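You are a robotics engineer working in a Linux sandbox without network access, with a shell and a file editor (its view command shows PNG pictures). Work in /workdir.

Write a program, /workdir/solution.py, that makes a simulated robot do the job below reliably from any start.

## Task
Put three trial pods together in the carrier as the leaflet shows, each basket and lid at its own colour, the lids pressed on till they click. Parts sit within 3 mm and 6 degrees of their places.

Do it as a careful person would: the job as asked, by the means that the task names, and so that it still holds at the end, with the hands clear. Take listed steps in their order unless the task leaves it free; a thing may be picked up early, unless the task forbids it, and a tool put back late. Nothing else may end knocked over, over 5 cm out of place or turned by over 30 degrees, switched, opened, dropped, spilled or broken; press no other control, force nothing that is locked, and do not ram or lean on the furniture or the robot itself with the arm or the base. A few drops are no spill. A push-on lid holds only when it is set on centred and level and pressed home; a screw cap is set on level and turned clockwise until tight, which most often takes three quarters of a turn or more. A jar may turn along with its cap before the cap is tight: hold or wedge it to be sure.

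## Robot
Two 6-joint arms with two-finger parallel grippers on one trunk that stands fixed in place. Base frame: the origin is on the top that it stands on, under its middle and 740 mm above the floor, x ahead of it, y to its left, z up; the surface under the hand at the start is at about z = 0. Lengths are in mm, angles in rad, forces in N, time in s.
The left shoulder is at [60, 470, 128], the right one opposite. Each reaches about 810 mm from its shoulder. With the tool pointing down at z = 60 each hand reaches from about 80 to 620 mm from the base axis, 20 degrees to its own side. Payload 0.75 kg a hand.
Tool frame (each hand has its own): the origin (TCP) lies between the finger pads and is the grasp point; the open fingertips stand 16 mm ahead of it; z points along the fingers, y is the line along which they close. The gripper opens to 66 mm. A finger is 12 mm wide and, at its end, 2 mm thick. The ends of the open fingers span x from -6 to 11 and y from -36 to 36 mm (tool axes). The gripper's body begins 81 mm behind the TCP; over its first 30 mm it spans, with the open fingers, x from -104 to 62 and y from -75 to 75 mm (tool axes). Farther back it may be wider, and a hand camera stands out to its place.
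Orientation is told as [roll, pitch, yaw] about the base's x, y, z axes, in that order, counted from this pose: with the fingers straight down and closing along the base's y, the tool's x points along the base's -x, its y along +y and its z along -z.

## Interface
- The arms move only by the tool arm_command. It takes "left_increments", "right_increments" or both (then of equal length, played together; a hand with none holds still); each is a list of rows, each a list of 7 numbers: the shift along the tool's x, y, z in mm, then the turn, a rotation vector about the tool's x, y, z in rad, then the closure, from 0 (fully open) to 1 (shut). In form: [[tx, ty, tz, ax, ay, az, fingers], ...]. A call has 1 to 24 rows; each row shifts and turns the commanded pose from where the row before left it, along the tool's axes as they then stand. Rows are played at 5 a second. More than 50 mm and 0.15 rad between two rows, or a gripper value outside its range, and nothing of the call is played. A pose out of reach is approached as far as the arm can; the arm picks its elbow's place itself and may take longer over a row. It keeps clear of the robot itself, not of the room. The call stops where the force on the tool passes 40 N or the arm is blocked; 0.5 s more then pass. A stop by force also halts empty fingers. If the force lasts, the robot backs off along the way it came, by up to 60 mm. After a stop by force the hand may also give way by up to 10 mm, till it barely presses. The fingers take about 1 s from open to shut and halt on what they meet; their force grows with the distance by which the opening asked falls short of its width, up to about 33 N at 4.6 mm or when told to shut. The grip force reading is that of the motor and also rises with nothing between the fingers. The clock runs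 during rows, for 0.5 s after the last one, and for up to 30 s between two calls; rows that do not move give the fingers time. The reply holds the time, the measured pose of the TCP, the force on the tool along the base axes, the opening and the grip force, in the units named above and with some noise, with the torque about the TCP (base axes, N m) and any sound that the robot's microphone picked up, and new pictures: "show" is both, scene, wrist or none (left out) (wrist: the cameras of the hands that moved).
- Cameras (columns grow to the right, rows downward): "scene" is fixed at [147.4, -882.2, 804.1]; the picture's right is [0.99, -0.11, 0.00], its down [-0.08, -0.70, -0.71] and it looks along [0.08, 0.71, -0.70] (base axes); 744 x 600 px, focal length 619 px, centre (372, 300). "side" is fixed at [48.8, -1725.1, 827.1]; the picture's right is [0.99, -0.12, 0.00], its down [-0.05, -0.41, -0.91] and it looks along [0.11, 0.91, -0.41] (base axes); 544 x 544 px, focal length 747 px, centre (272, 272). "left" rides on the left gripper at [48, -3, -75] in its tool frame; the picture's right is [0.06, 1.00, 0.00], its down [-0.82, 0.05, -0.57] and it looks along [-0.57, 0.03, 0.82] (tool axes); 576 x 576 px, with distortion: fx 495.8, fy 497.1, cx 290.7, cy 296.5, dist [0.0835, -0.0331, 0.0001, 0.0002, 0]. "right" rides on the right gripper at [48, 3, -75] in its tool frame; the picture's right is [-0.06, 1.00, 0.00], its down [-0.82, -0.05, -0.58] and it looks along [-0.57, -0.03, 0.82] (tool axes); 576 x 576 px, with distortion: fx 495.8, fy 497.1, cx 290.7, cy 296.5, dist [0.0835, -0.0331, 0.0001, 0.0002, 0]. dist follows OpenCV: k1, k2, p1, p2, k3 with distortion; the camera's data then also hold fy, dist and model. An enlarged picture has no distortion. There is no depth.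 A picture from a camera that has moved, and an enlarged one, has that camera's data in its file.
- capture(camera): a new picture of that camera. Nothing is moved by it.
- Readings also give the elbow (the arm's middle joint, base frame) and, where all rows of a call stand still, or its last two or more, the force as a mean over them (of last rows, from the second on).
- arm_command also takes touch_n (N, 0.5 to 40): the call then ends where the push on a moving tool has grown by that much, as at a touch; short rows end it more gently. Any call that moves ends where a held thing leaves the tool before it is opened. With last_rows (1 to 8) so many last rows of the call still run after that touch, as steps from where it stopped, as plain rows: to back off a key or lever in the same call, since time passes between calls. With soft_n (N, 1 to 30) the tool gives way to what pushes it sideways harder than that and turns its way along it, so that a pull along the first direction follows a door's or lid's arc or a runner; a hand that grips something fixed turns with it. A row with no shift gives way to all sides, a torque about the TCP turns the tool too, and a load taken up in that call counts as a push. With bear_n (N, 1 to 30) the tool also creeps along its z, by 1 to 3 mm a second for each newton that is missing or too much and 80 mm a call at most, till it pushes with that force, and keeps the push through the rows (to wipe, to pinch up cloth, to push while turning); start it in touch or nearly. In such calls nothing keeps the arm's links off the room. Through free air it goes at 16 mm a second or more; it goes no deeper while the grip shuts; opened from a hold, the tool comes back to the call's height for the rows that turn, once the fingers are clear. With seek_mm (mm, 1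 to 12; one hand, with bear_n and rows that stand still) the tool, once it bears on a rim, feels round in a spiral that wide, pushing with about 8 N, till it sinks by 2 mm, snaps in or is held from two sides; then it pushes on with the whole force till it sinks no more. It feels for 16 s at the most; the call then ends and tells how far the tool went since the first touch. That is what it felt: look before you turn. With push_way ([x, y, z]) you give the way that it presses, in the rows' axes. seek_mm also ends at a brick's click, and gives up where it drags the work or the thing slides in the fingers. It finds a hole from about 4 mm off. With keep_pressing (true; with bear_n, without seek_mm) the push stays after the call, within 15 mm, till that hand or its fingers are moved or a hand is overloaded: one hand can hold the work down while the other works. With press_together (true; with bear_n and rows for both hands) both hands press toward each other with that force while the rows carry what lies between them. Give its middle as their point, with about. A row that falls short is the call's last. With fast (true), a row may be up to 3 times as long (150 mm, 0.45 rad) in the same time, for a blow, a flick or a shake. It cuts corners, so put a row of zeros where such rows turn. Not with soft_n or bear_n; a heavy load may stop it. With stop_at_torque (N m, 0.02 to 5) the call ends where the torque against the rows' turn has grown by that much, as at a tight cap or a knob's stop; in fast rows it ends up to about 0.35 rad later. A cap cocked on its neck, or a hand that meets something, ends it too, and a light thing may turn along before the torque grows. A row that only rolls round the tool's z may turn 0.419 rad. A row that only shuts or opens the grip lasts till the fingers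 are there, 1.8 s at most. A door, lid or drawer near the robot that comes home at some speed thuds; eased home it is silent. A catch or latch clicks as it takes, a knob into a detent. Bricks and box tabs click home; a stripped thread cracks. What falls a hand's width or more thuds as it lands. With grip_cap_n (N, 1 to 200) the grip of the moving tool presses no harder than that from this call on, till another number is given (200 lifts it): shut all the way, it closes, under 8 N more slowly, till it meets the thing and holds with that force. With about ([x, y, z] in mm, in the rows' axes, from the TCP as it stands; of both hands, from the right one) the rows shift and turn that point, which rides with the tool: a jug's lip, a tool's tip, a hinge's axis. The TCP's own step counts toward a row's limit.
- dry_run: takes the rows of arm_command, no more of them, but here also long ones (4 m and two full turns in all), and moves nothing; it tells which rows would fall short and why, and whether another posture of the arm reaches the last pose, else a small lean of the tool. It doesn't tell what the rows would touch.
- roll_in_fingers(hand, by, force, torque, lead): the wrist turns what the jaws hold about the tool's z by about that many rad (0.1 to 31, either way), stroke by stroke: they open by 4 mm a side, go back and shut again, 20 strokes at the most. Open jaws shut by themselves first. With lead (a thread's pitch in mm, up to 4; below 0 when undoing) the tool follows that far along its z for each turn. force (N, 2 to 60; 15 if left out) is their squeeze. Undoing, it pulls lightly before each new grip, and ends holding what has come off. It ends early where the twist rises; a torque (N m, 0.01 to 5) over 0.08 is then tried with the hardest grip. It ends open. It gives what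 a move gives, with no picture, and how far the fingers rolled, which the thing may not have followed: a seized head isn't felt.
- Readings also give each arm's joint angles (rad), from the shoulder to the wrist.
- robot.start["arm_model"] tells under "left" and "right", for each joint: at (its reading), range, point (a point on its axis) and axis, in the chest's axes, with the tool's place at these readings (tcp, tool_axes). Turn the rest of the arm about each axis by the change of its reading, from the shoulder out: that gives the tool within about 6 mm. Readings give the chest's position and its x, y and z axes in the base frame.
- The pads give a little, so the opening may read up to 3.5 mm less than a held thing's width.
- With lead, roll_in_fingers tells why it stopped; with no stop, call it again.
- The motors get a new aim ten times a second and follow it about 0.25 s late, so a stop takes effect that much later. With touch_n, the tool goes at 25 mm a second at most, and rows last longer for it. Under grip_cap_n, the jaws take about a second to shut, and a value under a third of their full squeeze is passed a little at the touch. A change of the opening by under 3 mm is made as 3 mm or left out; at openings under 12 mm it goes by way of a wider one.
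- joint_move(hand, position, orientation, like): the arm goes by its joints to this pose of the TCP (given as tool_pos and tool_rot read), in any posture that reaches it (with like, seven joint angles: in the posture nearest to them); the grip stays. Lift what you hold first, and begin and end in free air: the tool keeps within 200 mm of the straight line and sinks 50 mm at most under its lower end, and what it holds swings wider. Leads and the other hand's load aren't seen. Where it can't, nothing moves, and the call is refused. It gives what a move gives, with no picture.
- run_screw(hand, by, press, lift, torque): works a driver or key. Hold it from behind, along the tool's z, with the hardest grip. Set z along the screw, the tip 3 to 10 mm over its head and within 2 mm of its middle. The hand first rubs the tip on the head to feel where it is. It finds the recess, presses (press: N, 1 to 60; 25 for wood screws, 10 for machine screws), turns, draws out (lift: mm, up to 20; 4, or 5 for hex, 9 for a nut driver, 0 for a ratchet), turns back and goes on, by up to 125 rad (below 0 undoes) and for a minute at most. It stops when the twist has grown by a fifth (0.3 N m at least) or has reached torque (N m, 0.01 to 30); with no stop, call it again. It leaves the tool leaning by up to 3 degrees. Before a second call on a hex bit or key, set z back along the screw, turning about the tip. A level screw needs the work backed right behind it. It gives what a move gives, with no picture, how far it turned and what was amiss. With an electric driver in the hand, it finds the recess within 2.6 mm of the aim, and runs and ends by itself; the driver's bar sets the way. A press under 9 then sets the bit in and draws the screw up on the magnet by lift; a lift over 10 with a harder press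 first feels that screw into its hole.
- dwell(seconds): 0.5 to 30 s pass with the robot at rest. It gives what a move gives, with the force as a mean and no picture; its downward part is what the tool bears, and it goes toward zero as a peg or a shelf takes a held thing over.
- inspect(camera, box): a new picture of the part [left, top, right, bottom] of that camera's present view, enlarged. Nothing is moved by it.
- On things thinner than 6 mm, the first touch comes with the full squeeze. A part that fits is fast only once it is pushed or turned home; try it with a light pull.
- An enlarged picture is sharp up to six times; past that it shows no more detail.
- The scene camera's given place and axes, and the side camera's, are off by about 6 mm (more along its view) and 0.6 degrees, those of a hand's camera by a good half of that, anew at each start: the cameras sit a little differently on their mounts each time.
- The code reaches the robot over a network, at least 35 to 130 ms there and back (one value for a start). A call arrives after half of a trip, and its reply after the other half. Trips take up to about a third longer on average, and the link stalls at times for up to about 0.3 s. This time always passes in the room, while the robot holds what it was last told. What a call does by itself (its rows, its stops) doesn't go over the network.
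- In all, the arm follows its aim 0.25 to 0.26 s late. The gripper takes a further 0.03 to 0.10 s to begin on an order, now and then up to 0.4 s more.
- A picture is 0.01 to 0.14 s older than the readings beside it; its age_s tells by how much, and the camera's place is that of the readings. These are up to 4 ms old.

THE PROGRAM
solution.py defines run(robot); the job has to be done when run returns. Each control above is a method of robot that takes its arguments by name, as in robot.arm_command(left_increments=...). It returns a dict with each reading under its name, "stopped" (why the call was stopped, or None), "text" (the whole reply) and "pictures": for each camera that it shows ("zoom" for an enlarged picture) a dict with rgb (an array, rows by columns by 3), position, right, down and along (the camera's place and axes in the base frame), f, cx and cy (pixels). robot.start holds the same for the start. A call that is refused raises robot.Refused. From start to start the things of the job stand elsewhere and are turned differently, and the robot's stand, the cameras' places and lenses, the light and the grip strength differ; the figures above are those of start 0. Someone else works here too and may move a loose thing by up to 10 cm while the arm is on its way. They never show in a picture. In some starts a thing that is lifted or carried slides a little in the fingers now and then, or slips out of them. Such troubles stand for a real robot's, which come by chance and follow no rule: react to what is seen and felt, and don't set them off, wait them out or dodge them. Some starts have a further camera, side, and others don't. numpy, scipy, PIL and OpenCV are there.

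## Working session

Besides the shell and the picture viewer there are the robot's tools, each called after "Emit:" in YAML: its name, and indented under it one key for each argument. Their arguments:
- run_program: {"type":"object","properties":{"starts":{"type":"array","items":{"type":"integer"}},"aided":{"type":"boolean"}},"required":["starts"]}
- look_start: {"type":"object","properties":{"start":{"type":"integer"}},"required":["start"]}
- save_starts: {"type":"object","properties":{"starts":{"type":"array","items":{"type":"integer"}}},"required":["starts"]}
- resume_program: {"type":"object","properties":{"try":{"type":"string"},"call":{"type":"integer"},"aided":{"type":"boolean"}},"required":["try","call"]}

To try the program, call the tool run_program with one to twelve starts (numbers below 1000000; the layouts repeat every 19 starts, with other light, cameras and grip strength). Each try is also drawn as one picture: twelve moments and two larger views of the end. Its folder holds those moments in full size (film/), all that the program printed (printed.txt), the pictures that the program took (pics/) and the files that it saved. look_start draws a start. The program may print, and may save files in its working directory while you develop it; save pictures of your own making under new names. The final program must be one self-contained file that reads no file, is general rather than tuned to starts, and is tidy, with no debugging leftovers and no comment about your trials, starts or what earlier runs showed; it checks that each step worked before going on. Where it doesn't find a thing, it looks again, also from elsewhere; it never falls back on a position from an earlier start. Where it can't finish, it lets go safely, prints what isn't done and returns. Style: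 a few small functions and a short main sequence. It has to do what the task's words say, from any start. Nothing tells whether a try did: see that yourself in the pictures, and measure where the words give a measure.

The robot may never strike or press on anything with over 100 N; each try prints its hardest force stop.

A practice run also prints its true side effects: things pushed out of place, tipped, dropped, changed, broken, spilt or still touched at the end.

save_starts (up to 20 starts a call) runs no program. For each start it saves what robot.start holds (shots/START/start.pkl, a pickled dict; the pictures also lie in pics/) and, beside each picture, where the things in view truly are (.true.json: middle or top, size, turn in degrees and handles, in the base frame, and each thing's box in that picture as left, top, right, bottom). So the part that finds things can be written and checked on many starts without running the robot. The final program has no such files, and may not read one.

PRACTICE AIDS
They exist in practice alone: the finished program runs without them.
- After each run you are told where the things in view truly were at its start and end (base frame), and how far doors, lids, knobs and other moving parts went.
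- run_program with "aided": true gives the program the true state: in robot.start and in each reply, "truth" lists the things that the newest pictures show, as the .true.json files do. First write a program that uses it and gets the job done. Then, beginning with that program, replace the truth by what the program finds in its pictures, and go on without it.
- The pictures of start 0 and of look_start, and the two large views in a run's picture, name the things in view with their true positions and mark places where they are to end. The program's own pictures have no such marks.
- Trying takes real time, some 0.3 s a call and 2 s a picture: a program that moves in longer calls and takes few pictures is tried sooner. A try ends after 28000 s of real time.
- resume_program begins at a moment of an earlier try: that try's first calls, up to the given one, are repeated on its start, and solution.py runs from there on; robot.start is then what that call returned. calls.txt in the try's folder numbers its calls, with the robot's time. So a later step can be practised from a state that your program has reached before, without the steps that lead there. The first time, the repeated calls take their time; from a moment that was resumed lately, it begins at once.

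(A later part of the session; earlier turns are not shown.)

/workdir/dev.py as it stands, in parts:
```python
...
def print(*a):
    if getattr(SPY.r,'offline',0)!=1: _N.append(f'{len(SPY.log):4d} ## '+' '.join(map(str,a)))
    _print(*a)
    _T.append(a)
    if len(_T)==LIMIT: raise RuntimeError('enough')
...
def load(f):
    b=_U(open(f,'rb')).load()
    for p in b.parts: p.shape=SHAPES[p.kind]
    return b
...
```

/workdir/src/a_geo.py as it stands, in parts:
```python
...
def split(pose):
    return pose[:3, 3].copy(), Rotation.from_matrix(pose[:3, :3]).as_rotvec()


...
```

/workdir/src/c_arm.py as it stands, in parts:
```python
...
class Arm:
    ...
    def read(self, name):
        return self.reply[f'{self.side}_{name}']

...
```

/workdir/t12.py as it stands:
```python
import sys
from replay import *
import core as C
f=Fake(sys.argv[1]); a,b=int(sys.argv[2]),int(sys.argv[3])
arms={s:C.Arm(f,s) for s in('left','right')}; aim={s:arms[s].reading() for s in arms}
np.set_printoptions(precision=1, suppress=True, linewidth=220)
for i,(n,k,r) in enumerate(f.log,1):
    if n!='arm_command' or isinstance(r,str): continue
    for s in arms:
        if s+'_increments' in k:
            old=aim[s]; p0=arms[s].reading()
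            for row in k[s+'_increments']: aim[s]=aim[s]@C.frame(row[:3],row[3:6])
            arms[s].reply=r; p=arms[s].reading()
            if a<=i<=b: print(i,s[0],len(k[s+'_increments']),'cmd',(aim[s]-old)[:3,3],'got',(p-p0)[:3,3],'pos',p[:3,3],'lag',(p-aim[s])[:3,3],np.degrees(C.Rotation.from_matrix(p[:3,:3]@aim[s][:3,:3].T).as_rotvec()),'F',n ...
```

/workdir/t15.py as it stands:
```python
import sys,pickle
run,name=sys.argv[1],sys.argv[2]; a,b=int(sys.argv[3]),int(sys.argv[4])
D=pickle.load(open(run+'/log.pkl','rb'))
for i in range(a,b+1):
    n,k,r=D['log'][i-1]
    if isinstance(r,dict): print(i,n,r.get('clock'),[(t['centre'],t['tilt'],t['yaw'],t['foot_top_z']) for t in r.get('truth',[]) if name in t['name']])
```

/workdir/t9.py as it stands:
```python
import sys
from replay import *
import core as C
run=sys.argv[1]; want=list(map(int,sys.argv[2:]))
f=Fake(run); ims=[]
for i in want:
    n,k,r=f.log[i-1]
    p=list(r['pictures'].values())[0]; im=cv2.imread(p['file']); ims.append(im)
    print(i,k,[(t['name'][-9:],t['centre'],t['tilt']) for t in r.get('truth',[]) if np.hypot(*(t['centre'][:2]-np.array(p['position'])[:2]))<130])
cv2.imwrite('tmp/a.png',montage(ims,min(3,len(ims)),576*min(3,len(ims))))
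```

Emit:
run_program:
  starts: [3,9,10,11,12,13,14,15,16,17,18]
  aided: true

```text
start 3: the program ran to its end; ended at 652 s after 455 calls; force stops 0; side effects: none; picture: runs/019_start3/film.png
truly, at the start (base frame, mm): empty pod cup middle [249.0, 214.0, 22.0], turned 68.0 degrees; teal filter basket middle [384.0, -334.0, 21.0], turned -3.0 degrees; empty pod cup middle [445.0, 361.0, 22.0], turned -35.0 degrees; brown filter basket middle [340.0, -430.0, 21.0], turned 39.0 degrees; empty pod cup middle [380.0, 142.0, 22.0], turned -96.0 degrees; blue filter basket middle [275.0, -251.0, 21.0], turned 136.0 degrees; teal pod lid middle [119.0, -201.0, 8.0], turned -27.0 degrees; brown pod lid middle [109.0, 64.0, 8.0], turned 23.0 degrees; blue pod lid middle [130.0, -42.0, 8.0], turned -85.0 degrees; pod leaflet middle [561.0, -103.0, 133.0], turned -95.0 degrees
truly, at the end (base frame, mm): empty pod cup middle [310.0, -50.0, 36.0], turned 58.0 degrees; teal filter basket middle [310.0, 40.0, 47.0], turned 38.0 degrees; empty pod cup middle [310.0, 40.0, 36.0], turned -82.0 degrees; brown filter basket middle [309.0, -50.0, 47.0], turned 90.0 degrees; empty pod cup middle [310.0, -140.0, 36.0], turned -120.0 degrees; blue filter basket middle [309.0, -140.0, 47.0], turned 149.0 degrees; teal pod lid middle [310.0, 40.0, 62.0], turned -41.0 degrees; brown pod lid middle [310.0, -50.0, 62.0], turned -2.0 degrees; blue pod lid middle [310.0, -140.0, 62.0], turned -114.0 degrees
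All three pods are together.

start 9: the program ran to its end; ended at 677 s after 472 calls; force stops 0; side effects: none; picture: runs/019_start9/film.png
truly, at the start (base frame, mm): empty pod cup middle [451.0, 291.0, 22.0], turned -127.0 degrees; teal filter basket middle [506.0, -266.0, 21.0], turned 7.0 degrees; empty pod cup middle [490.0, 5.0, 22.0], turned -28.0 degrees; brown filter basket middle [483.0, -369.0, 21.0], turned 130.0 degrees; empty pod cup middle [342.0, 220.0, 22.0], turned -82.0 degrees; blue filter basket middle [347.0, -379.0, 21.0], turned 96.0 degrees; teal pod lid middle [213.0, -193.0, 8.0], turned -39.0 degrees; brown pod lid middle [222.0, 69.0, 8.0], turned 2.0 degrees; blue pod lid middle [241.0, -93.0, 8.0], turned 128.0 degrees; pod leaflet middle [676.0, -100.0, 133.0], turned -90.0 degrees
truly, at the end (base frame, mm): empty pod cup middle [411.0, -10.0, 36.0], turned -152.0 degrees; teal filter basket middle [410.0, -9.0, 47.0], turned 40.0 degrees; empty pod cup middle [410.0, -190.0, 36.0], turned -33.0 degrees; brown filter basket middle [410.0, -99.0, 47.0], turned 168.0 degrees; empty pod cup middle [410.0, -100.0, 36.0], turned -97.0 degrees; blue filter basket middle [410.0, -191.0, 47.0], turned 118.0 degrees; teal pod lid middle [411.0, -10.0, 62.0], turned -43.0 degrees; brown pod lid middle [410.0, -100.0, 62.0], turned -25.0 degrees; blue pod lid middle [410.0, -190.0, 62.0], turned 103.0 degrees
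All three pods are together.

start 10: the program ran to its end; ended at 633 s after 452 calls; force stops 0; side effects: none; picture: runs/019_start10/film.png
truly, at the start (base frame, mm): empty pod cup middle [237.0, 234.0, 22.0], turned -107.0 degrees; teal filter basket middle [404.0, -282.0, 21.0], turned -179.0 degrees; empty pod cup middle [355.0, 173.0, 22.0], turned -28.0 degrees; brown filter basket middle [335.0, -486.0, 21.0], turned 125.0 degrees; empty pod cup middle [177.0, 123.0, 22.0], turned -163.0 degrees; blue filter basket middle [176.0, -345.0, 21.0], turned 169.0 degrees; teal pod lid middle [169.0, -262.0, 8.0], turned 172.0 degrees; brown pod lid middle [111.0, -6.0, 8.0], turned -179.0 degrees; blue pod lid middle [110.0, -181.0, 8.0], turned 176.0 degrees; pod leaflet middle [562.0, -128.0, 133.0], turned -96.0 degrees
truly, at the end (base frame, mm): empty pod cup middle [310.0, -100.0, 36.0], turned -149.0 degrees; teal filter basket middle [310.0, -11.0, 47.0], turned 165.0 degrees; empty pod cup middle [310.0, -10.0, 36.0], turned -59.0 degrees; brown filter basket middle [310.0, -99.0, 47.0], turned -175.0 degrees; empty pod cup middle [310.0, -190.0, 36.0], turned 165.0 degrees; teal pod lid middle [310.0, -10.0, 62.0], turned 168.0 degrees; brown pod lid middle [310.0, -100.0, 62.0], turned 157.0 degrees; blue pod lid middle [310.0, -190.0, 62.0], turned 146.0 degrees
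the empty cup is not where it was; trying again
All three pods are together.

start 11: the program ran to its end; ended at 657 s after 478 calls; force stops 0; side effects: none; picture: runs/019_start11/film.png
truly, at the start (base frame, mm): empty pod cup middle [402.0, 316.0, 22.0], turned -119.0 degrees; teal filter basket middle [521.0, -269.0, 21.0], turned -70.0 degrees; empty pod cup middle [506.0, 126.0, 22.0], turned -68.0 degrees; brown filter basket middle [449.0, -336.0, 21.0], turned 91.0 degrees; empty pod cup middle [512.0, -122.0, 22.0], turned -59.0 degrees; blue filter basket middle [343.0, -472.0, 21.0], turned 122.0 degrees; teal pod lid middle [197.0, -257.0, 8.0], turned 106.0 degrees; brown pod lid middle [219.0, -68.0, 8.0], turned 113.0 degrees; blue pod lid middle [217.0, -171.0, 8.0], turned -94.0 degrees; pod leaflet middle [671.0, -80.0, 133.0], turned -92.0 degrees
truly, at the end (base frame, mm): empty pod cup middle [410.0, -10.0, 36.0], turned -150.0 degrees; teal filter basket middle [411.0, -10.0, 47.0], turned -40.0 degrees; empty pod cup middle [410.0, -100.0, 36.0], turned -89.0 degrees; brown filter basket middle [411.0, -101.0, 47.0], turned 121.0 degrees; empty pod cup middle [410.0, -190.0, 36.0], turned -60.0 degrees; blue filter basket middle [409.0, -191.0, 47.0], turned 158.0 degrees; teal pod lid middle [410.0, -10.0, 62.0], turned 101.0 degrees; brown pod lid middle [410.0, -100.0, 62.0], turned 90.0 degrees; blue pod lid middle [410.0, -190.0, 62.0], turned -118.0 degrees
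All three pods are together.

start 12: the program ran to its end; ended at 710 s after 477 calls; force stops 0; side effects: none; picture: runs/019_start12/film.png
truly, at the start (base frame, mm): empty pod cup middle [275.0, 133.0, 22.0], turned -78.0 degrees; teal filter basket middle [451.0, -286.0, 21.0], turned -9.0 degrees; empty pod cup middle [545.0, 97.0, 22.0], turned -33.0 degrees; brown filter basket middle [406.0, -380.0, 21.0], turned 124.0 degrees; empty pod cup middle [392.0, 275.0, 22.0], turned 3.0 degrees; blue filter basket middle [294.0, -308.0, 21.0], turned 6.0 degrees; teal pod lid middle [221.0, -101.0, 8.0], turned 113.0 degrees; brown pod lid middle [167.0, 5.0, 8.0], turned 161.0 degrees; blue pod lid middle [260.0, 14.0, 8.0], turned -11.0 degrees; pod leaflet middle [625.0, -211.0, 133.0], turned -80.0 degrees
truly, at the end (base frame, mm): empty pod cup middle [410.0, -190.0, 36.0], turned -111.0 degrees; teal filter basket middle [410.0, -9.0, 47.0], turned 18.0 degrees; empty pod cup middle [410.0, -100.0, 36.0], turned -53.0 degrees; brown filter basket middle [411.0, -100.0, 47.0], turned 156.0 degrees; empty pod cup middle [410.0, -10.0, 36.0], turned -11.0 degrees; blue filter basket middle [410.0, -189.0, 47.0], turned 10.0 degrees; teal pod lid middle [410.0, -10.0, 62.0], turned 100.0 degrees; brown pod lid middle [410.0, -100.0, 62.0], turned 130.0 degrees; blue pod lid middle [410.0, -190.0, 62.0], turned -42.0 degrees; pod leaflet middle [625.0, -211.0, 133.0], turned -80.0 degrees
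All three pods are together.

start 13: the program ran to its end; ended at 670 s after 479 calls; force stops 0; side effects: none; picture: runs/019_start13/film.png
truly, at the start (base frame, mm): empty pod cup middle [195.0, 169.0, 22.0], turned -120.0 degrees; teal filter basket middle [380.0, -327.0, 21.0], turned -123.0 degrees; empty pod cup middle [347.0, 362.0, 22.0], turned -125.0 degrees; brown filter basket middle [366.0, -464.0, 21.0], turned 82.0 degrees; empty pod cup middle [335.0, 176.0, 22.0], turned -76.0 degrees; blue filter basket middle [198.0, -309.0, 21.0], turned -104.0 degrees; teal pod lid middle [144.0, -206.0, 8.0], turned 87.0 degrees; brown pod lid middle [166.0, 67.0, 8.0], turned -161.0 degrees; blue pod lid middle [132.0, -81.0, 8.0], turned 88.0 degrees; pod leaflet middle [512.0, 2.0, 133.0], turned -91.0 degrees
truly, at the end (base frame, mm): empty pod cup middle [311.0, -140.0, 36.0], turned -150.0 degrees; teal filter basket middle [309.0, 40.0, 47.0], turned -80.0 degrees; empty pod cup middle [310.0, 40.0, 36.0], turned -165.0 degrees; brown filter basket middle [310.0, -50.0, 47.0], turned 142.0 degrees; empty pod cup middle [310.0, -50.0, 36.0], turned -91.0 degrees; blue filter basket middle [311.0, -140.0, 47.0], turned -101.0 degrees; teal pod lid middle [310.0, 40.0, 62.0], turned 78.0 degrees; brown pod lid middle [310.0, -50.0, 62.0], turned -175.0 degrees; blue pod lid middle [311.0, -140.0, 62.0], turned 60.0 degrees
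All three pods are together.

start 14: the program ran to its end; ended at 629 s after 454 calls; force stops 0; side effects: none; picture: runs/019_start14/film.png
truly, at the start (base frame, mm): empty pod cup middle [519.0, -142.0, 22.0], turned -162.0 degrees; teal filter basket middle [498.0, -304.0, 21.0], turned -76.0 degrees; empty pod cup middle [491.0, 8.0, 22.0], turned 132.0 degrees; brown filter basket middle [375.0, -360.0, 21.0], turned 21.0 degrees; empty pod cup middle [411.0, 168.0, 22.0], turned 148.0 degrees; blue filter basket middle [257.0, -278.0, 21.0], turned -91.0 degrees; teal pod lid middle [178.0, -187.0, 8.0], turned -72.0 degrees; brown pod lid middle [239.0, -13.0, 8.0], turned -49.0 degrees; blue pod lid middle [265.0, -102.0, 8.0], turned 102.0 degrees; pod leaflet middle [666.0, -68.0, 133.0], turned -89.0 degrees
truly, at the end (base frame, mm): empty pod cup middle [410.0, -190.0, 36.0], turned -155.0 degrees; teal filter basket middle [411.0, -10.0, 47.0], turned -49.0 degrees; empty pod cup middle [409.0, -100.0, 36.0], turned 149.0 degrees; brown filter basket middle [410.0, -100.0, 47.0], turned 52.0 degrees; empty pod cup middle [410.0, -10.0, 36.0], turned 132.0 degrees; blue filter basket middle [411.0, -189.0, 47.0], turned -94.0 degrees; teal pod lid middle [410.0, -10.0, 62.0], turned -89.0 degrees; brown pod lid middle [409.0, -100.0, 62.0], turned -71.0 degrees; blue pod lid middle [410.0, -190.0, 62.0], turned 79.0 degrees
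All three pods are together.

start 15: the program ran to its end; ended at 659 s after 482 calls; force stops 0; side effects: none; picture: runs/019_start15/film.png
truly, at the start (base frame, mm): empty pod cup middle [239.0, 18.0, 22.0], turned 11.0 degrees; teal filter basket middle [385.0, -301.0, 21.0], turned 84.0 degrees; empty pod cup middle [289.0, 161.0, 22.0], turned -139.0 degrees; brown filter basket middle [290.0, -390.0, 21.0], turned 16.0 degrees; empty pod cup middle [509.0, 187.0, 22.0], turned -21.0 degrees; blue filter basket middle [305.0, -289.0, 21.0], turned -101.0 degrees; teal pod lid middle [198.0, -228.0, 8.0], turned 139.0 degrees; brown pod lid middle [175.0, 143.0, 8.0], turned 109.0 degrees; blue pod lid middle [139.0, 47.0, 8.0], turned -106.0 degrees; pod leaflet middle [597.0, -82.0, 133.0], turned -93.0 degrees
truly, at the end (base frame, mm): empty pod cup middle [360.0, -140.0, 36.0], turned -6.0 degrees; teal filter basket middle [359.0, 40.0, 47.0], turned 112.0 degrees; empty pod cup middle [360.0, -50.0, 36.0], turned -150.0 degrees; brown filter basket middle [361.0, -49.0, 47.0], turned 57.0 degrees; empty pod cup middle [360.0, 40.0, 36.0], turned -39.0 degrees; blue filter basket middle [360.0, -140.0, 47.0], turned -86.0 degrees; teal pod lid middle [360.0, 40.0, 62.0], turned 140.0 degrees; brown pod lid middle [360.0, -50.0, 62.0], turned 85.0 degrees; blue pod lid middle [360.0, -140.0, 62.0], turned -142.0 degrees
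All three pods are together.

start 16: the program ran to its end; ended at 681 s after 484 calls; force stops 0; side effects: none; picture: runs/019_start16/film.png
truly, at the start (base frame, mm): empty pod cup middle [115.0, 52.0, 22.0], turned 43.0 degrees; teal filter basket middle [503.0, -218.0, 21.0], turned 157.0 degrees; empty pod cup middle [447.0, 232.0, 22.0], turned -41.0 degrees; brown filter basket middle [452.0, -291.0, 21.0], turned 177.0 degrees; empty pod cup middle [353.0, 243.0, 22.0], turned 137.0 degrees; blue filter basket middle [322.0, -188.0, 21.0], turned 68.0 degrees; teal pod lid middle [303.0, -281.0, 8.0], turned 163.0 degrees; brown pod lid middle [272.0, -34.0, 8.0], turned -97.0 degrees; blue pod lid middle [164.0, -70.0, 8.0], turned 58.0 degrees; pod leaflet middle [672.0, -65.0, 133.0], turned -89.0 degrees
truly, at the end (base frame, mm): empty pod cup middle [410.0, -90.0, 36.0], turned 15.0 degrees; teal filter basket middle [409.0, 89.0, 47.0], turned -177.0 degrees; empty pod cup middle [411.0, 0.0, 36.0], turned -61.0 degrees; brown filter basket middle [412.0, 1.0, 47.0], turned -152.0 degrees; empty pod cup middle [410.0, 90.0, 36.0], turned 123.0 degrees; blue filter basket middle [409.0, -90.0, 47.0], turned 70.0 degrees; teal pod lid middle [410.0, 90.0, 62.0], turned 162.0 degrees; brown pod lid middle [411.0, 0.0, 62.0], turned -106.0 degrees; blue pod lid middle [410.0, -90.0, 62.0], turned 32.0 degrees
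the empty cup is not where it was; trying again
All three pods are together.

start 17: the program ran to its end; ended at 675 s after 464 calls; force stops 0; side effects: none; picture: runs/019_start17/film.png
truly, at the start (base frame, mm): empty pod cup middle [232.0, 175.0, 22.0], turned 178.0 degrees; teal filter basket middle [471.0, -341.0, 21.0], turned -115.0 degrees; empty pod cup middle [167.0, 294.0, 22.0], turned -42.0 degrees; brown filter basket middle [348.0, -384.0, 21.0], turned -156.0 degrees; empty pod cup middle [368.0, 146.0, 22.0], turned -119.0 degrees; blue filter basket middle [325.0, -299.0, 21.0], turned 30.0 degrees; teal pod lid middle [105.0, -184.0, 8.0], turned 58.0 degrees; brown pod lid middle [166.0, -38.0, 8.0], turned 171.0 degrees; blue pod lid middle [205.0, -135.0, 8.0], turned 42.0 degrees; pod leaflet middle [556.0, -54.0, 133.0], turned -95.0 degrees
truly, at the end (base frame, mm): empty pod cup middle [310.0, -50.0, 36.0], turned 171.0 degrees; teal filter basket middle [310.0, 41.0, 47.0], turned -73.0 degrees; empty pod cup middle [310.0, 40.0, 36.0], turned -42.0 degrees; brown filter basket middle [310.0, -49.0, 47.0], turned -114.0 degrees; empty pod cup middle [310.0, -140.0, 36.0], turned -141.0 degrees; blue filter basket middle [311.0, -140.0, 47.0], turned 49.0 degrees; teal pod lid middle [310.0, 40.0, 62.0], turned 42.0 degrees; brown pod lid middle [310.0, -50.0, 62.0], turned 153.0 degrees; blue pod lid middle [310.0, -140.0, 62.0], turned 96.0 degrees
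All three pods are together.

start 18: the program ran to its end; ended at 638 s after 442 calls; force stops 0; side effects: none; picture: runs/019_start18/film.png
truly, at the start (base frame, mm): empty pod cup middle [362.0, -88.0, 22.0], turned -15.0 degrees; teal filter basket middle [358.0, -253.0, 21.0], turned -127.0 degrees; empty pod cup middle [391.0, 214.0, 22.0], turned -3.0 degrees; brown filter basket middle [416.0, -355.0, 21.0], turned -171.0 degrees; empty pod cup middle [351.0, 107.0, 22.0], turned -135.0 degrees; blue filter basket middle [130.0, -342.0, 21.0], turned -89.0 degrees; teal pod lid middle [80.0, -235.0, 8.0], turned -57.0 degrees; brown pod lid middle [113.0, 33.0, 8.0], turned 159.0 degrees; blue pod lid middle [78.0, -140.0, 8.0], turned 146.0 degrees; pod leaflet middle [512.0, -89.0, 133.0], turned -90.0 degrees
truly, at the end (base frame, mm): empty pod cup middle [260.0, -190.0, 36.0], turned -50.0 degrees; teal filter basket middle [261.0, -10.0, 47.0], turned -154.0 degrees; empty pod cup middle [260.0, -10.0, 36.0], turned -33.0 degrees; brown filter basket middle [259.0, -101.0, 47.0], turned -124.0 degrees; empty pod cup middle [260.0, -100.0, 36.0], turned -153.0 degrees; blue filter basket middle [261.0, -191.0, 47.0], turned -81.0 degrees; teal pod lid middle [260.0, -10.0, 62.0], turned -80.0 degrees; brown pod lid middle [260.0, -100.0, 62.0], turned 138.0 degrees; blue pod lid middle [260.0, -190.0, 62.0], turned 110.0 degrees
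All three pods are together.
```

```bash
cd /workdir; cp -r src old/src_v2; cat > scan.py <<'E'
import sys,re,pickle,numpy as np
np.set_printoptions(precision=1, suppress=True, linewidth=220)
num=lambda s:[float(x) for x in re.findall(r'-?\d+\.\d*',s)]
offs={'cup':[],'basket':[],'lid':[]}; presses=[]
for run in sys.argv[1:]:
    L=open(run+'/notes.txt').read().splitlines(); out=[]; kind=None; nheld=0; last=None
    for l in L:
        w=l.split()
        if len(w)<2: continue
        if w[1]=='plan':
            kind=w[3]; nheld=0; c=float(re.search(r'cost (\S+)',l)[1])
            if c>4: out.append(l[:170])
        if w[1]=='held':
            v=num(l); nheld+=1
            if max(map(abs,v[:3]))>(3.5 if nheld==1 else 1.2) or max(map(abs,v[3:5]))>2 or v[6]<0.68 or nheld==3: out.append(f'{kind} #{nheld} '+l[:100])
        if w[1]=='approach' and int(w[2])>13: out.append(l)
        if w[1]=='off': offs[kind].append(num(l)[:2])
        if w[1]=='press':
            if 'snap' in l: presses.append(int(w[2]))
        if w[1]=='##' and 'All three' not in l: out.append(l[:150])
    D=pickle.load(open(run+'/log.pkl','rb')); F=0; seen={}
    for i,(n,k,r) in enumerate(D['log'],1):
        if not isinstance(r,dict): out.append(f'{i} REFUSED {n} {r[:200]}'); continue
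        if r.get('stopped') or r.get('heard') not in (None,'snap'): out.append(f"{i} {r.get('heard')} {r.get('stopped')}")
        if r.get('heard')=='snap' and 'bear_n' not in k: presses.append(0)
        if n=='arm_command' and 'bear_n' not in k:
            f=max(np.linalg.norm(r[s+'_ft_force']) for s in('left','right'))
            if f>14: out.append(f"{i} force {r['left_ft_force']} {r['right_ft_force']}")
        for t in r.get('truth',[]):
            if t['tilt']>5 and abs(seen.get(t['name'],0)-t['tilt'])>3: out.append(f"{i} tilt {t['name']} {t['centre']} {t['tilt']}"); seen[t['name']]=t['tilt']
    print(run,len(D['log'])); [print('    ',o) for o in out[:25]]
for k,v in offs.items():
    if v: print(k,'off pct',np.percentile(np.linalg.norm(v,axis=1),[50,90,100]))
print('snap at',np.unique(presses,return_counts=True))
E
python scan.py runs/018_* runs/019_*
```

```text
runs/018_start3 435
      285 ## the right arm stopped: stopped in row 7 (right hand): the held thing left the tool; the commanded pose is now the measured one; trying again
      291 ## the teal basket is not where it was; trying again
      343 ## Not done: no basket is to be found for the teal pod
      435 ## Not all done.
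     260 tilt empty pod cup [311.0, -51.0, 38.0] 9
     260 tilt brown filter basket [313.0, -51.0, 48.0] 9
     285 None stopped in row 7 (right hand): the held thing left the tool; the commanded pose is now the measured one
     285 tilt teal filter basket [292.0, -314.0, 22.0] 177
runs/018_start4 407
runs/018_start5 458
       55 ## the empty cup is not where it was; trying again
runs/018_start6 515
runs/018_start7 467
     cup #1   67   held [-1.7 -0.5  1.1] [-3.3  0.6  0. ] 0.74 46.2
     cup #1  111   held [-2.  -0.4  1.1] [-3.3  0.8  0. ] 0.76 46.2
     lid #3  413   held [0. 0. 0.] [-0.1  0.3 -0. ] 0.93 54.1
runs/018_start8 511
     cup #2   72   held [-0.4  0.2 -3.3] [ 0.8 -3.5 -0. ] 0.71 46.6
      191 ## the blue basket is not where it was; trying again
      335    approach 18 left -1.3 [-0.7  0.7  0. ] push -0.8 2
     lid #3  378   held [-0.  -0.   0.1] [ 0.   0.4 -0. ] 0.97 54.5
     79 tilt empty pod cup [311.0, -139.0, 39.0] 6
     80 force [1.2, -0.2, 1.2] [-5.5, -7.9, 11.9]
runs/019_start10 452
     cup #1   68   held [-2.  -0.3  0.9] [-3.1  0.4 -0. ] 0.83 46.6
      100 ## the empty cup is not where it was; trying again
runs/019_start11 478
     cup #1  117   held [-4.5 -0.2  1.9] [ 0.8 -4.1 -0. ] 0.69 45.5
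      307    approach 14 left -1.8 [ 0.5 -0.1  0. ] push 1.3 2
     115 tilt empty pod cup [442.0, -20.0, 142.0] 6
     402 tilt brown pod lid [409.0, -102.0, 67.0] 6
runs/019_start12 477
     lid #1  332   held [1.4 0.2 3.8] [-0.1  0.3 -0. ] 0.85 54.0
     133 tilt empty pod cup [409.0, -99.0, 41.0] 6
runs/019_start13 479
runs/019_start14 454
runs/019_start15 482
     lid #3  389   held [0.2 0.1 0.2] [-0.5  2.8  0. ] 0.97 54.4
runs/019_start16 484
       55 ## the empty cup is not where it was; trying again
     cup #1   90   held [ 0.9 -0.1  3.8] [ 0.3  0.5 -0. ] 0.82 45.8
     basket #1  305   held [-0.2 -0.  -0.3] [-0.   0.8  0. ] 0.52 46.0
     basket #2  311   held [ 0.1  0.  -0.1] [-0.  0. -0.] 0.57 45.8
     475 tilt teal filter basket [410.0, 87.0, 49.0] 6
     475 tilt empty pod cup [409.0, 89.0, 38.0] 6
     475 tilt teal pod lid [408.0, 87.0, 64.0] 6
runs/019_start17 464
runs/019_start18 442
     lid #1  355   held [-0.6 -0.1  3.8] [ 0.1 -0.5 -0. ] 0.88 54.3
runs/019_start3 455
     cup #1   69   held [ 1.1  0.2 -1.6] [0.1 0.4 0. ] 0.67 47.0
runs/019_start9 472
cup off pct [0.7 1.1 1.6]
basket off pct [0.8 1.3 2. ]
lid off pct [0.6 1.2 1.6]
snap at (array([ 0, 17, 23]), array([ 5, 22, 23]))
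```

```bash
cd /workdir && sed -n '/^ 28[0-9] plan/,/^ 33/p' runs/019_start16/notes.txt | cut -c1-150 | head -16; echo; sed -n '/^  4[0-9] plan/,/^  9/p' runs/018_start8/notes.txt | cut -c1-150| head -16; python t12.py runs/018_start8 70 83 | cut -c1-170;  python t15.py runs/018_start8 cup 63 81 | cut -c1-200; python t9.py runs/019_start16 298 305 311 | cut -c1-100; cp tmp/a.png tmp/b.png; python t9.py runs/018_start8 $(grep held runs/018_start8/notes.txt | head -2 | awk '{print $1}') 86 | cut -c1-100; python -c "
import cv2,numpy as np
cv2.imwrite('tmp/a.png',np.vstack([cv2.imread('tmp/b.png'),cv2.imread('tmp/a.png')]))"
```

```text
 284 plan teal basket [ 505.1 -216.7   41. ] -> [412.5  89.2  68. ] right lean 0.65 turns [0. 0.] cost 2.1 dry 2
 289   look empty cup 70 (([411.9,  89.6,  59. ]), (58.1), ([0.1, 0. ]), (0.83))
 293   look teal basket 70 (([ 505.4, -217.3,   41. ]), (40.5), ([0.4, 0.3]), (0.9))
 295   look teal basket 30 (([ 505.4, -217.2,   41. ]), (40.5), ([0.5, 0.4]), (0.78))
 299    approach 4 left 0.2 [ 0.2 -0.2  0.1] push 0.8 2
 300   grip 46.0
 305   held [-0.2 -0.  -0.3] [-0.   0.8  0. ] 0.52 46.0
 310    approach 5 left -4.1 [0.7 0.6 0. ] push 0.4 2
 311   held [ 0.1  0.  -0.1] [-0.  0. -0.] 0.57 45.8
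 313    approach 2 left -0.3 [-0.5  0.2  0. ] push -1.7 2
 318    approach 5 left 0.1 [0.2 0.1 0. ] push 1.4 2
 324   look teal basket 70 (([411.2,  89. ,  68. ]), (67.0), ([0.3, 0.4]), (0.95))
 324   off [-1.1 -1.   0. ]
 324 ck lid blue dry 14
 326 plan blue lid [167.3 -70.3  16. ] -> [412.6 -90.2  71.5] right lean 0.0 turns [0. 0.] cost 0.0 dry 2
 330   look blue lid 70 (([167.6, -70.6,  16. ]), (16.6), ([0.5, 0.4]), (0.98))

  43 plan empty cup [268.8 168.5  45. ] -> [ 315.2 -137.2   59. ] right lean 0.65 turns [0. 0.] cost 2.0 dry 2
  47   look blue socket 90 (([ 317.3, -133.7,   34. ]), (35.1), ([1.1, 1. ]), (0.84))
  51   look empty cup 70 (([269. , 168.6,  45. ]), (46.5), ([0. , 0.1]), (0.83))
  54   look empty cup 30 (([269. , 168.3,  45. ]), (45.5), ([-0. , -0.1]), (0.81))
  59    approach 5 left 0.6 [-0.5  0.5  0.2] push 0.7 2
  60   grip 46.6
  65   held [ 0.3 -0.3 -0.8] [ 0.1  0.2 -0. ] 0.73 46.6
  71    approach 6 left 0.5 [1.4 0.5 0. ] push 3.5 2.7
  72   held [-0.4  0.2 -3.3] [ 0.8 -3.5 -0. ] 0.71 46.6
  76    approach 4 left -4.7 [-0.4  0.2  0. ] push -0.9 3.5
  80    approach 4 left 2.2 [2.4 3.3 0. ] push 11.9 5.6
  84   look empty cup 70 (([ 314.9, -136.3,   59. ]), (59.3), ([ 0.1, -0. ]), (0.83))
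  84   off [-0.7  0.1  0. ]
  88 plan empty cup [179.5 243.6  45. ] -> [314.8 -47.4  59. ] left lean 0.2 turns [0. 0.] cost 0.6 dry 2
  93   look brown socket 90 (([315.7, -46.5,  34. ]), (34.4), ([-0.6,  0.2]), (0.74))
70 r 4 cmd [ 0.4  0.1 -1.9] got [ 0.4  0.8 -0.2] pos [ 312.  -142.    90.7] lag [ 2.  -1.4  1.5] [-0.8 -0.4  0.2] F [ 0.7 -0.7  3. ] 46.6  
71 r 4 cmd [ 0.1 -0.4 -1.7] got [ 1.7 -0.2 -1.2] pos [ 313.7 -142.2   89.5] lag [ 3.6 -1.2  2. ] [-0.5 -0.7 -0.4] F [1.5 0.2 3.5] 46.6  
73 r 4 cmd [-0.7  0.  -2.8] got [-2.8 -3.5 -6.2] pos [ 310.9 -145.7   83.3] lag [ 1.5 -4.7 -1.4] [-0.6 -0.6 -0.3] F [-0.9 -3.3  0.4] 46.6  
74 r 4 cmd [1.4 2.4 0.1] got [ 0.3  2.  -1.5] pos [ 311.2 -143.7   81.8] lag [ 0.4 -5.1 -2.9] [-0.8 -0.2  0. ] F [-2.8 -3.  -0.4] 46.6  
75 r 4 cmd [1.2 1.  0. ] got [1.2 1.1 0.2] pos [ 312.4 -142.6   82. ] lag [ 0.4 -5.  -2.7] [-0.8 -0.4 -0.1] F [-1.1 -2.1 -0.8] 46.6  
76 r 4 cmd [ 0.5  0.2 -0. ] got [0.3 0.4 0.1] pos [ 312.7 -142.2   82.1] lag [ 0.1 -4.8 -2.6] [-0.8 -0.3 -0.1] F [-2.7 -3.  -0.9] 46.6  
77 r 4 cmd [ -0.1   0.2 -10.6] got [ 1.5  2.1 -5.5] pos [ 314.2 -140.1   76.6] lag [ 1.7 -2.8  2.5] [-0.6 -0.5  0. ] F [-1.  -0.5  3.4] 46.6  
78 r 4 cmd [-0.1  0.1 -7.6] got [ 0.8  0.8 -7.8] pos [ 315.  -139.3   68.8] lag [ 2.6 -2.1  2.3] [-0.6 -0.5 -0.2] F [ 0.3 -0.3  3.3] 46.6  
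79 r 4 cmd [-0.   0.  -3.3] got [ 0.  -0.3 -2.9] pos [ 315.  -139.6   65.9] lag [ 2.6 -2.4  2.8] [-0.5 -0.6 -0.1] F [-1.5 -1.6  5.6] 46.6  
80 r 4 cmd [-0.  0. -3.] got [ 0.4  0.7 -1. ] pos [ 315.4 -138.9   64.9] lag [ 3.  -1.8  4.8] [-0.3 -0.7 -0.3] F [-5.5 -7.9 11.9] 46.6  
81 r 3 cmd [0. 0. 0.] got [-0.5 -0.5 -4.6] pos [ 314.9 -139.4   60.3] lag [ 2.5 -2.3  0.2] [-0.7 -0.3 -0.3] F [-0.4 -0.6  0.3] 66.0  
82 r 5 cmd [ 0.2 -0.4 35. ] got [-2.8 -2.6 25.2] pos [ 312.1 -142.    85.5] lag [-0.5 -4.4 -9.6] [-1.8  0.4 -0.3] F [ 1.5  2.1 -1.1] 66.0  
83 r 5 cmd [-24.7 -35.7  29.3] got [-23.7 -28.4  35.7] pos [ 288.4 -170.4  121.2] lag [ 0.5  2.9 -3.2] [-1.2 -0.   0. ] F [2.  3.7 0.3] 66.0  
63 arm_command 99.2 [([357.0, 365.0, 22.0], 0, -85.0, [0.0, 45.0]), ([293.0, 1.0, 132.0], 1, -42.0, [109.0, 155.0]), ([176.0, 241.0, 22.0], 0, 167.0, [0.0, 45.0])]
64 arm_command 101.5 [([357.0, 365.0, 22.0], 0, -85.0, [0.0, 45.0]), ([312.0, -143.0, 123.0], 0, -51.0, [100.0, 145.0]), ([176.0, 241.0, 22.0], 0, 167.0, [0.0, 45.0])]
65 capture None [([357.0, 365.0, 22.0], 0, -85.0, [0.0, 45.0]), ([312.0, -143.0, 123.0], 0, -51.0, [100.0, 145.0]), ([176.0, 241.0, 22.0], 0, 167.0, [0.0, 45.0])]
66 arm_command 103.5 [([357.0, 365.0, 22.0], 0, -85.0, [0.0, 45.0]), ([311.0, -141.0, 97.0], 1, -51.0, [74.0, 120.0]), ([176.0, 241.0, 22.0], 0, 167.0, [0.0, 45.0])]
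67 arm_command 105.1 [([357.0, 365.0, 22.0], 0, -85.0, [0.0, 45.0]), ([311.0, -140.0, 80.0], 0, -51.0, [58.0, 103.0]), ([176.0, 241.0, 22.0], 0, 167.0, [0.0, 45.0])]
68 arm_command 106.5 [([357.0, 365.0, 22.0], 0, -85.0, [0.0, 45.0]), ([310.0, -139.0, 72.0], 0, -50.0, [50.0, 95.0]), ([176.0, 241.0, 22.0], 0, 167.0, [0.0, 45.0])]
69 arm_command 107.9 [([357.0, 365.0, 22.0], 0, -85.0, [0.0, 45.0]), ([309.0, -140.0, 66.0], 0, -50.0, [44.0, 89.0]), ([176.0, 241.0, 22.0], 0, 167.0, [0.0, 45.0])]
70 arm_command 109.4 [([357.0, 365.0, 22.0], 0, -85.0, [0.0, 45.0]), ([310.0, -139.0, 66.0], 0, -50.0, [44.0, 89.0]), ([176.0, 241.0, 22.0], 0, 167.0, [0.0, 45.0])]
71 arm_command 110.8 [([357.0, 365.0, 22.0], 0, -85.0, [0.0, 45.0]), ([312.0, -138.0, 62.0], 4, -53.0, [37.0, 87.0]), ([176.0, 241.0, 22.0], 0, 167.0, [0.0, 45.0])]
72 capture None [([357.0, 365.0, 22.0], 0, -85.0, [0.0, 45.0]), ([312.0, -138.0, 62.0], 4, -53.0, [37.0, 87.0]), ([176.0, 241.0, 22.0], 0, 167.0, [0.0, 45.0])]
73 arm_command 112.3 [([357.0, 365.0, 22.0], 0, -85.0, [0.0, 45.0]), ([308.0, -143.0, 56.0], 1, -52.0, [33.0, 79.0]), ([176.0, 241.0, 22.0], 0, 167.0, [0.0, 45.0])]
74 arm_command 113.8 [([357.0, 365.0, 22.0], 0, -85.0, [0.0, 45.0]), ([308.0, -141.0, 54.0], 0, -52.0, [31.0, 77.0]), ([176.0, 241.0, 22.0], 0, 167.0, [0.0, 45.0])]
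75 arm_command 115.2 [([357.0, 365.0, 22.0], 0, -85.0, [0.0, 45.0]), ([309.0, -140.0, 54.0], 0, -52.0, [32.0, 76.0]), ([176.0, 241.0, 22.0], 0, 167.0, [0.0, 45.0])]
76 arm_command 116.6 [([357.0, 365.0, 22.0], 0, -85.0, [0.0, 45.0]), ([309.0, -140.0, 54.0], 0, -52.0, [32.0, 77.0]), ([176.0, 241.0, 22.0], 0, 167.0, [0.0, 45.0])]
77 arm_command 118.1 [([357.0, 365.0, 22.0], 0, -85.0, [0.0, 45.0]), ([311.0, -138.0, 49.0], 1, -52.0, [26.0, 72.0]), ([176.0, 241.0, 22.0], 0, 167.0, [0.0, 45.0])]
78 arm_command 119.5 [([357.0, 365.0, 22.0], 0, -85.0, [0.0, 45.0]), ([311.0, -139.0, 42.0], 5, -52.0, [17.0, 67.0]), ([176.0, 241.0, 22.0], 0, 167.0, [0.0, 45.0])]
79 arm_command 120.9 [([357.0, 365.0, 22.0], 0, -85.0, [0.0, 45.0]), ([311.0, -139.0, 39.0], 6, -52.0, [13.0, 64.0]), ([176.0, 241.0, 22.0], 0, 167.0, [0.0, 45.0])]
80 arm_command 122.3 [([357.0, 365.0, 22.0], 0, -85.0, [0.0, 45.0]), ([311.0, -139.0, 38.0], 7, -53.0, [12.0, 64.0]), ([176.0, 241.0, 22.0], 0, 167.0, [0.0, 45.0])]
81 arm_command 124.0 [([357.0, 365.0, 22.0], 0, -85.0, [0.0, 45.0]), ([310.0, -140.0, 36.0], 0, -55.0, [14.0, 59.0]), ([176.0, 241.0, 22.0], 0, 167.0, [0.0, 45.0])]
65 {'camera': 'right'} [('y pod cup', [312.0, -143.0, 123.0], 0), ('er basket', [339.0, -300.0, 21.0
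72 {'camera': 'right'} [('y pod cup', [312.0, -138.0, 62.0], 4), ('er basket', [339.0, -300.0, 21.0]Traceback (most recent call last):
  File "/workdir/t9.py", line 8, in <module>
    p=list(r['pictures'].values())[0]; im=cv2.imread(p['file']); ims.append(im)
      ~~~~~~~~~~~~~~~~~~~~~~~~~~~~^^^
IndexError: list index out of range
Traceback (most recent call last):
  File "/workdir/t9.py", line 8, in <module>
    p=list(r['pictures'].values())[0]; im=cv2.imread(p['file']); ims.append(im)
      ~~~~~~~~~~~~~~~~~~~~~~~~~~~~^^^
IndexError: list index out of range
```

```bash
cd /workdir && ls && wc -l src/*.py dev.py build.sh && cat build.sh && cat src/a_geo.py
```

```text
__pycache__
ba.py
ba2.py
base.py
build.sh
core.py
dev.py
ed.py
kin.py
lay.py
mont.py
old
pics
pv.py
replay.py
runs
scan.py
shots
solution.py
src
start0
t1.py
t10.py
t11.py
t12.py
t13.py
t14.py
t15.py
t2.py
t3.py
t4.py
t5.py
t6.py
t7.py
t8.py
t9.py
tmp
vis0.py
x1.py
x2.py
   99 src/a_geo.py
  178 src/b_vis.py
  119 src/c_arm.py
  166 src/d_world.py
  267 src/e_task.py
   61 dev.py
    6 build.sh
  896 total
#!/bin/bash
# build.sh [extra.py] : dev build ; build.sh final : clean build (note lines dropped)
cd /workdir
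cat src/*.py | grep -v '^ *note(' > core.py
if [ "$1" = final ]; then cp core.py solution.py; else cat src/*.py $1 dev.py > solution.py; fi
python -m py_compile solution.py core.py
"""Puts three pods together in the carrier: cups, then baskets, then lids pressed till they click.

Lengths are in mm and angles in rad; a pose is a 4 x 4 matrix in the base frame.
"""
from collections import namedtuple
from functools import lru_cache
from itertools import product

import cv2
import numpy as np
from numpy.linalg import inv, norm
from scipy.ndimage import gaussian_filter1d, maximum_filter
from scipy.optimize import least_squares
from scipy.spatial.transform import Rotation

COLOURS = ('blue', 'brown', 'teal')

# A part's own frame lies in the middle of its top. grip: how far below the top it is taken; bite: how far the
# fingertips reach past that; seat: the height of its top in the finished pod; squeeze: how oval the grip makes it;
# rims: (radius, depth of the far outline, depth of the near outline, kind of edge).
Shape = namedtuple('Shape', 'radius height grip bite seat squeeze rims')
SHAPES = {
    'socket': Shape(32, 34, 0, 0, 34, 0, [(31.7, 0.4, 25.7, 'fade'), (20.3, 2.1, 2.1, 'brighten')]),
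    'cup': Shape(25, 45, 1, 10, 59, 0.026, [(25.15, 0, 0.5, 'any'), (21.2, 0, 0, 'brighten')]),
    'basket': Shape(24, 41, 4, 4.5, 68, 0, [(23.5, 0.6, 9, 'fade'), (20, 0, 0, 'tint')]),
    'lid': Shape(28, 16, 6, 6, 71.5, 0, [(22.5, 0, 0, 'line'), (27.3, 1.3, 15.3, 'fade'), (2.95, 0, 0, 'line')]),
}
OPENING, TIP, WRIST, REACH, GRIP = 66, 16, 200, 582, 15
TRIALS = np.random.default_rng(0).normal(size=(3000, 5))
UP, DOWN = np.array([0, 0, 1.0]), np.diag([-1.0, 1, -1, 1])


class Trouble(Exception):
    """A step that did not work and is worth another try."""


class Lost(Exception):
    """A pod that cannot be finished."""


# ---------------------------------------------------------------- geometry

def frame(shift=(0, 0, 0), turn=(0, 0, 0)):
    pose = np.eye(4)
    pose[:3, :3], pose[:3, 3] = cv2.Rodrigues(np.array(turn, float))[0], shift
    return pose


def split(pose):
    return pose[:3, 3].copy(), Rotation.from_matrix(pose[:3, :3]).as_rotvec()


def carry(pose, points):
    return np.asarray(points) @ pose[:3, :3].T + pose[:3, 3]


def raised(pose, by):
    return frame((0, 0, by)) @ pose


def pointing(point, yaw, lean):
    """The tool at the point, facing along yaw, its fingers leaning that way from straight down."""
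    return frame(point, (0, 0, yaw)) @ frame(turn=(0, -lean, 0)) @ DOWN


def between(start, goal, stride=30, swing=0.12):
    """Evenly spaced poses on the straight way to the goal."""
    shift, turn = split(inv(start) @ goal)
    steps = int(max(norm(shift) / stride, norm(turn) / swing)) + 1
    return [start @ frame(shift * k / steps, turn * k / steps) for k in range(1, steps + 1)]


def finger(side, opening, length=60):
    """Points on the outline of one finger, in the tool frame."""
    return np.array([(x * (6 + 0.25 * d), side * (opening / 2 + y * (2 + 0.4 * d)), TIP - d)
                     for d in range(0, length + 1, 10) for x in (-1, 0, 1) for y in (0, 1)])


HULL = np.vstack([finger(-1, OPENING), finger(1, OPENING),
                  list(product(np.linspace(-104, 62, 6), np.linspace(-75, 75, 5), [-81]))])


def slopes(misfit, x, spread):
    """The misfit at x, and how it changes as each unknown changes by its spread."""
    value = misfit(x)
    return value, np.stack([(misfit(x + 1e-4 * step) - value) / 1e-4 for step in np.diag(spread)], 1)


def fit(misfit, spread, scale, start=None, rounds=4):
    """Robust least squares for unknowns that lie within about their spread of zero."""
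    spread = np.asarray(spread, float)
    x = np.zeros(len(spread)) if start is None else start.copy()
    for _ in range(rounds):
        value, slope = slopes(misfit, x, spread)
        weighted = slope.T / (1 + (value / scale) ** 2)
        x -= spread * np.linalg.solve(weighted @ slope + np.eye(len(x)), weighted @ value + x / spread)
    return x
```

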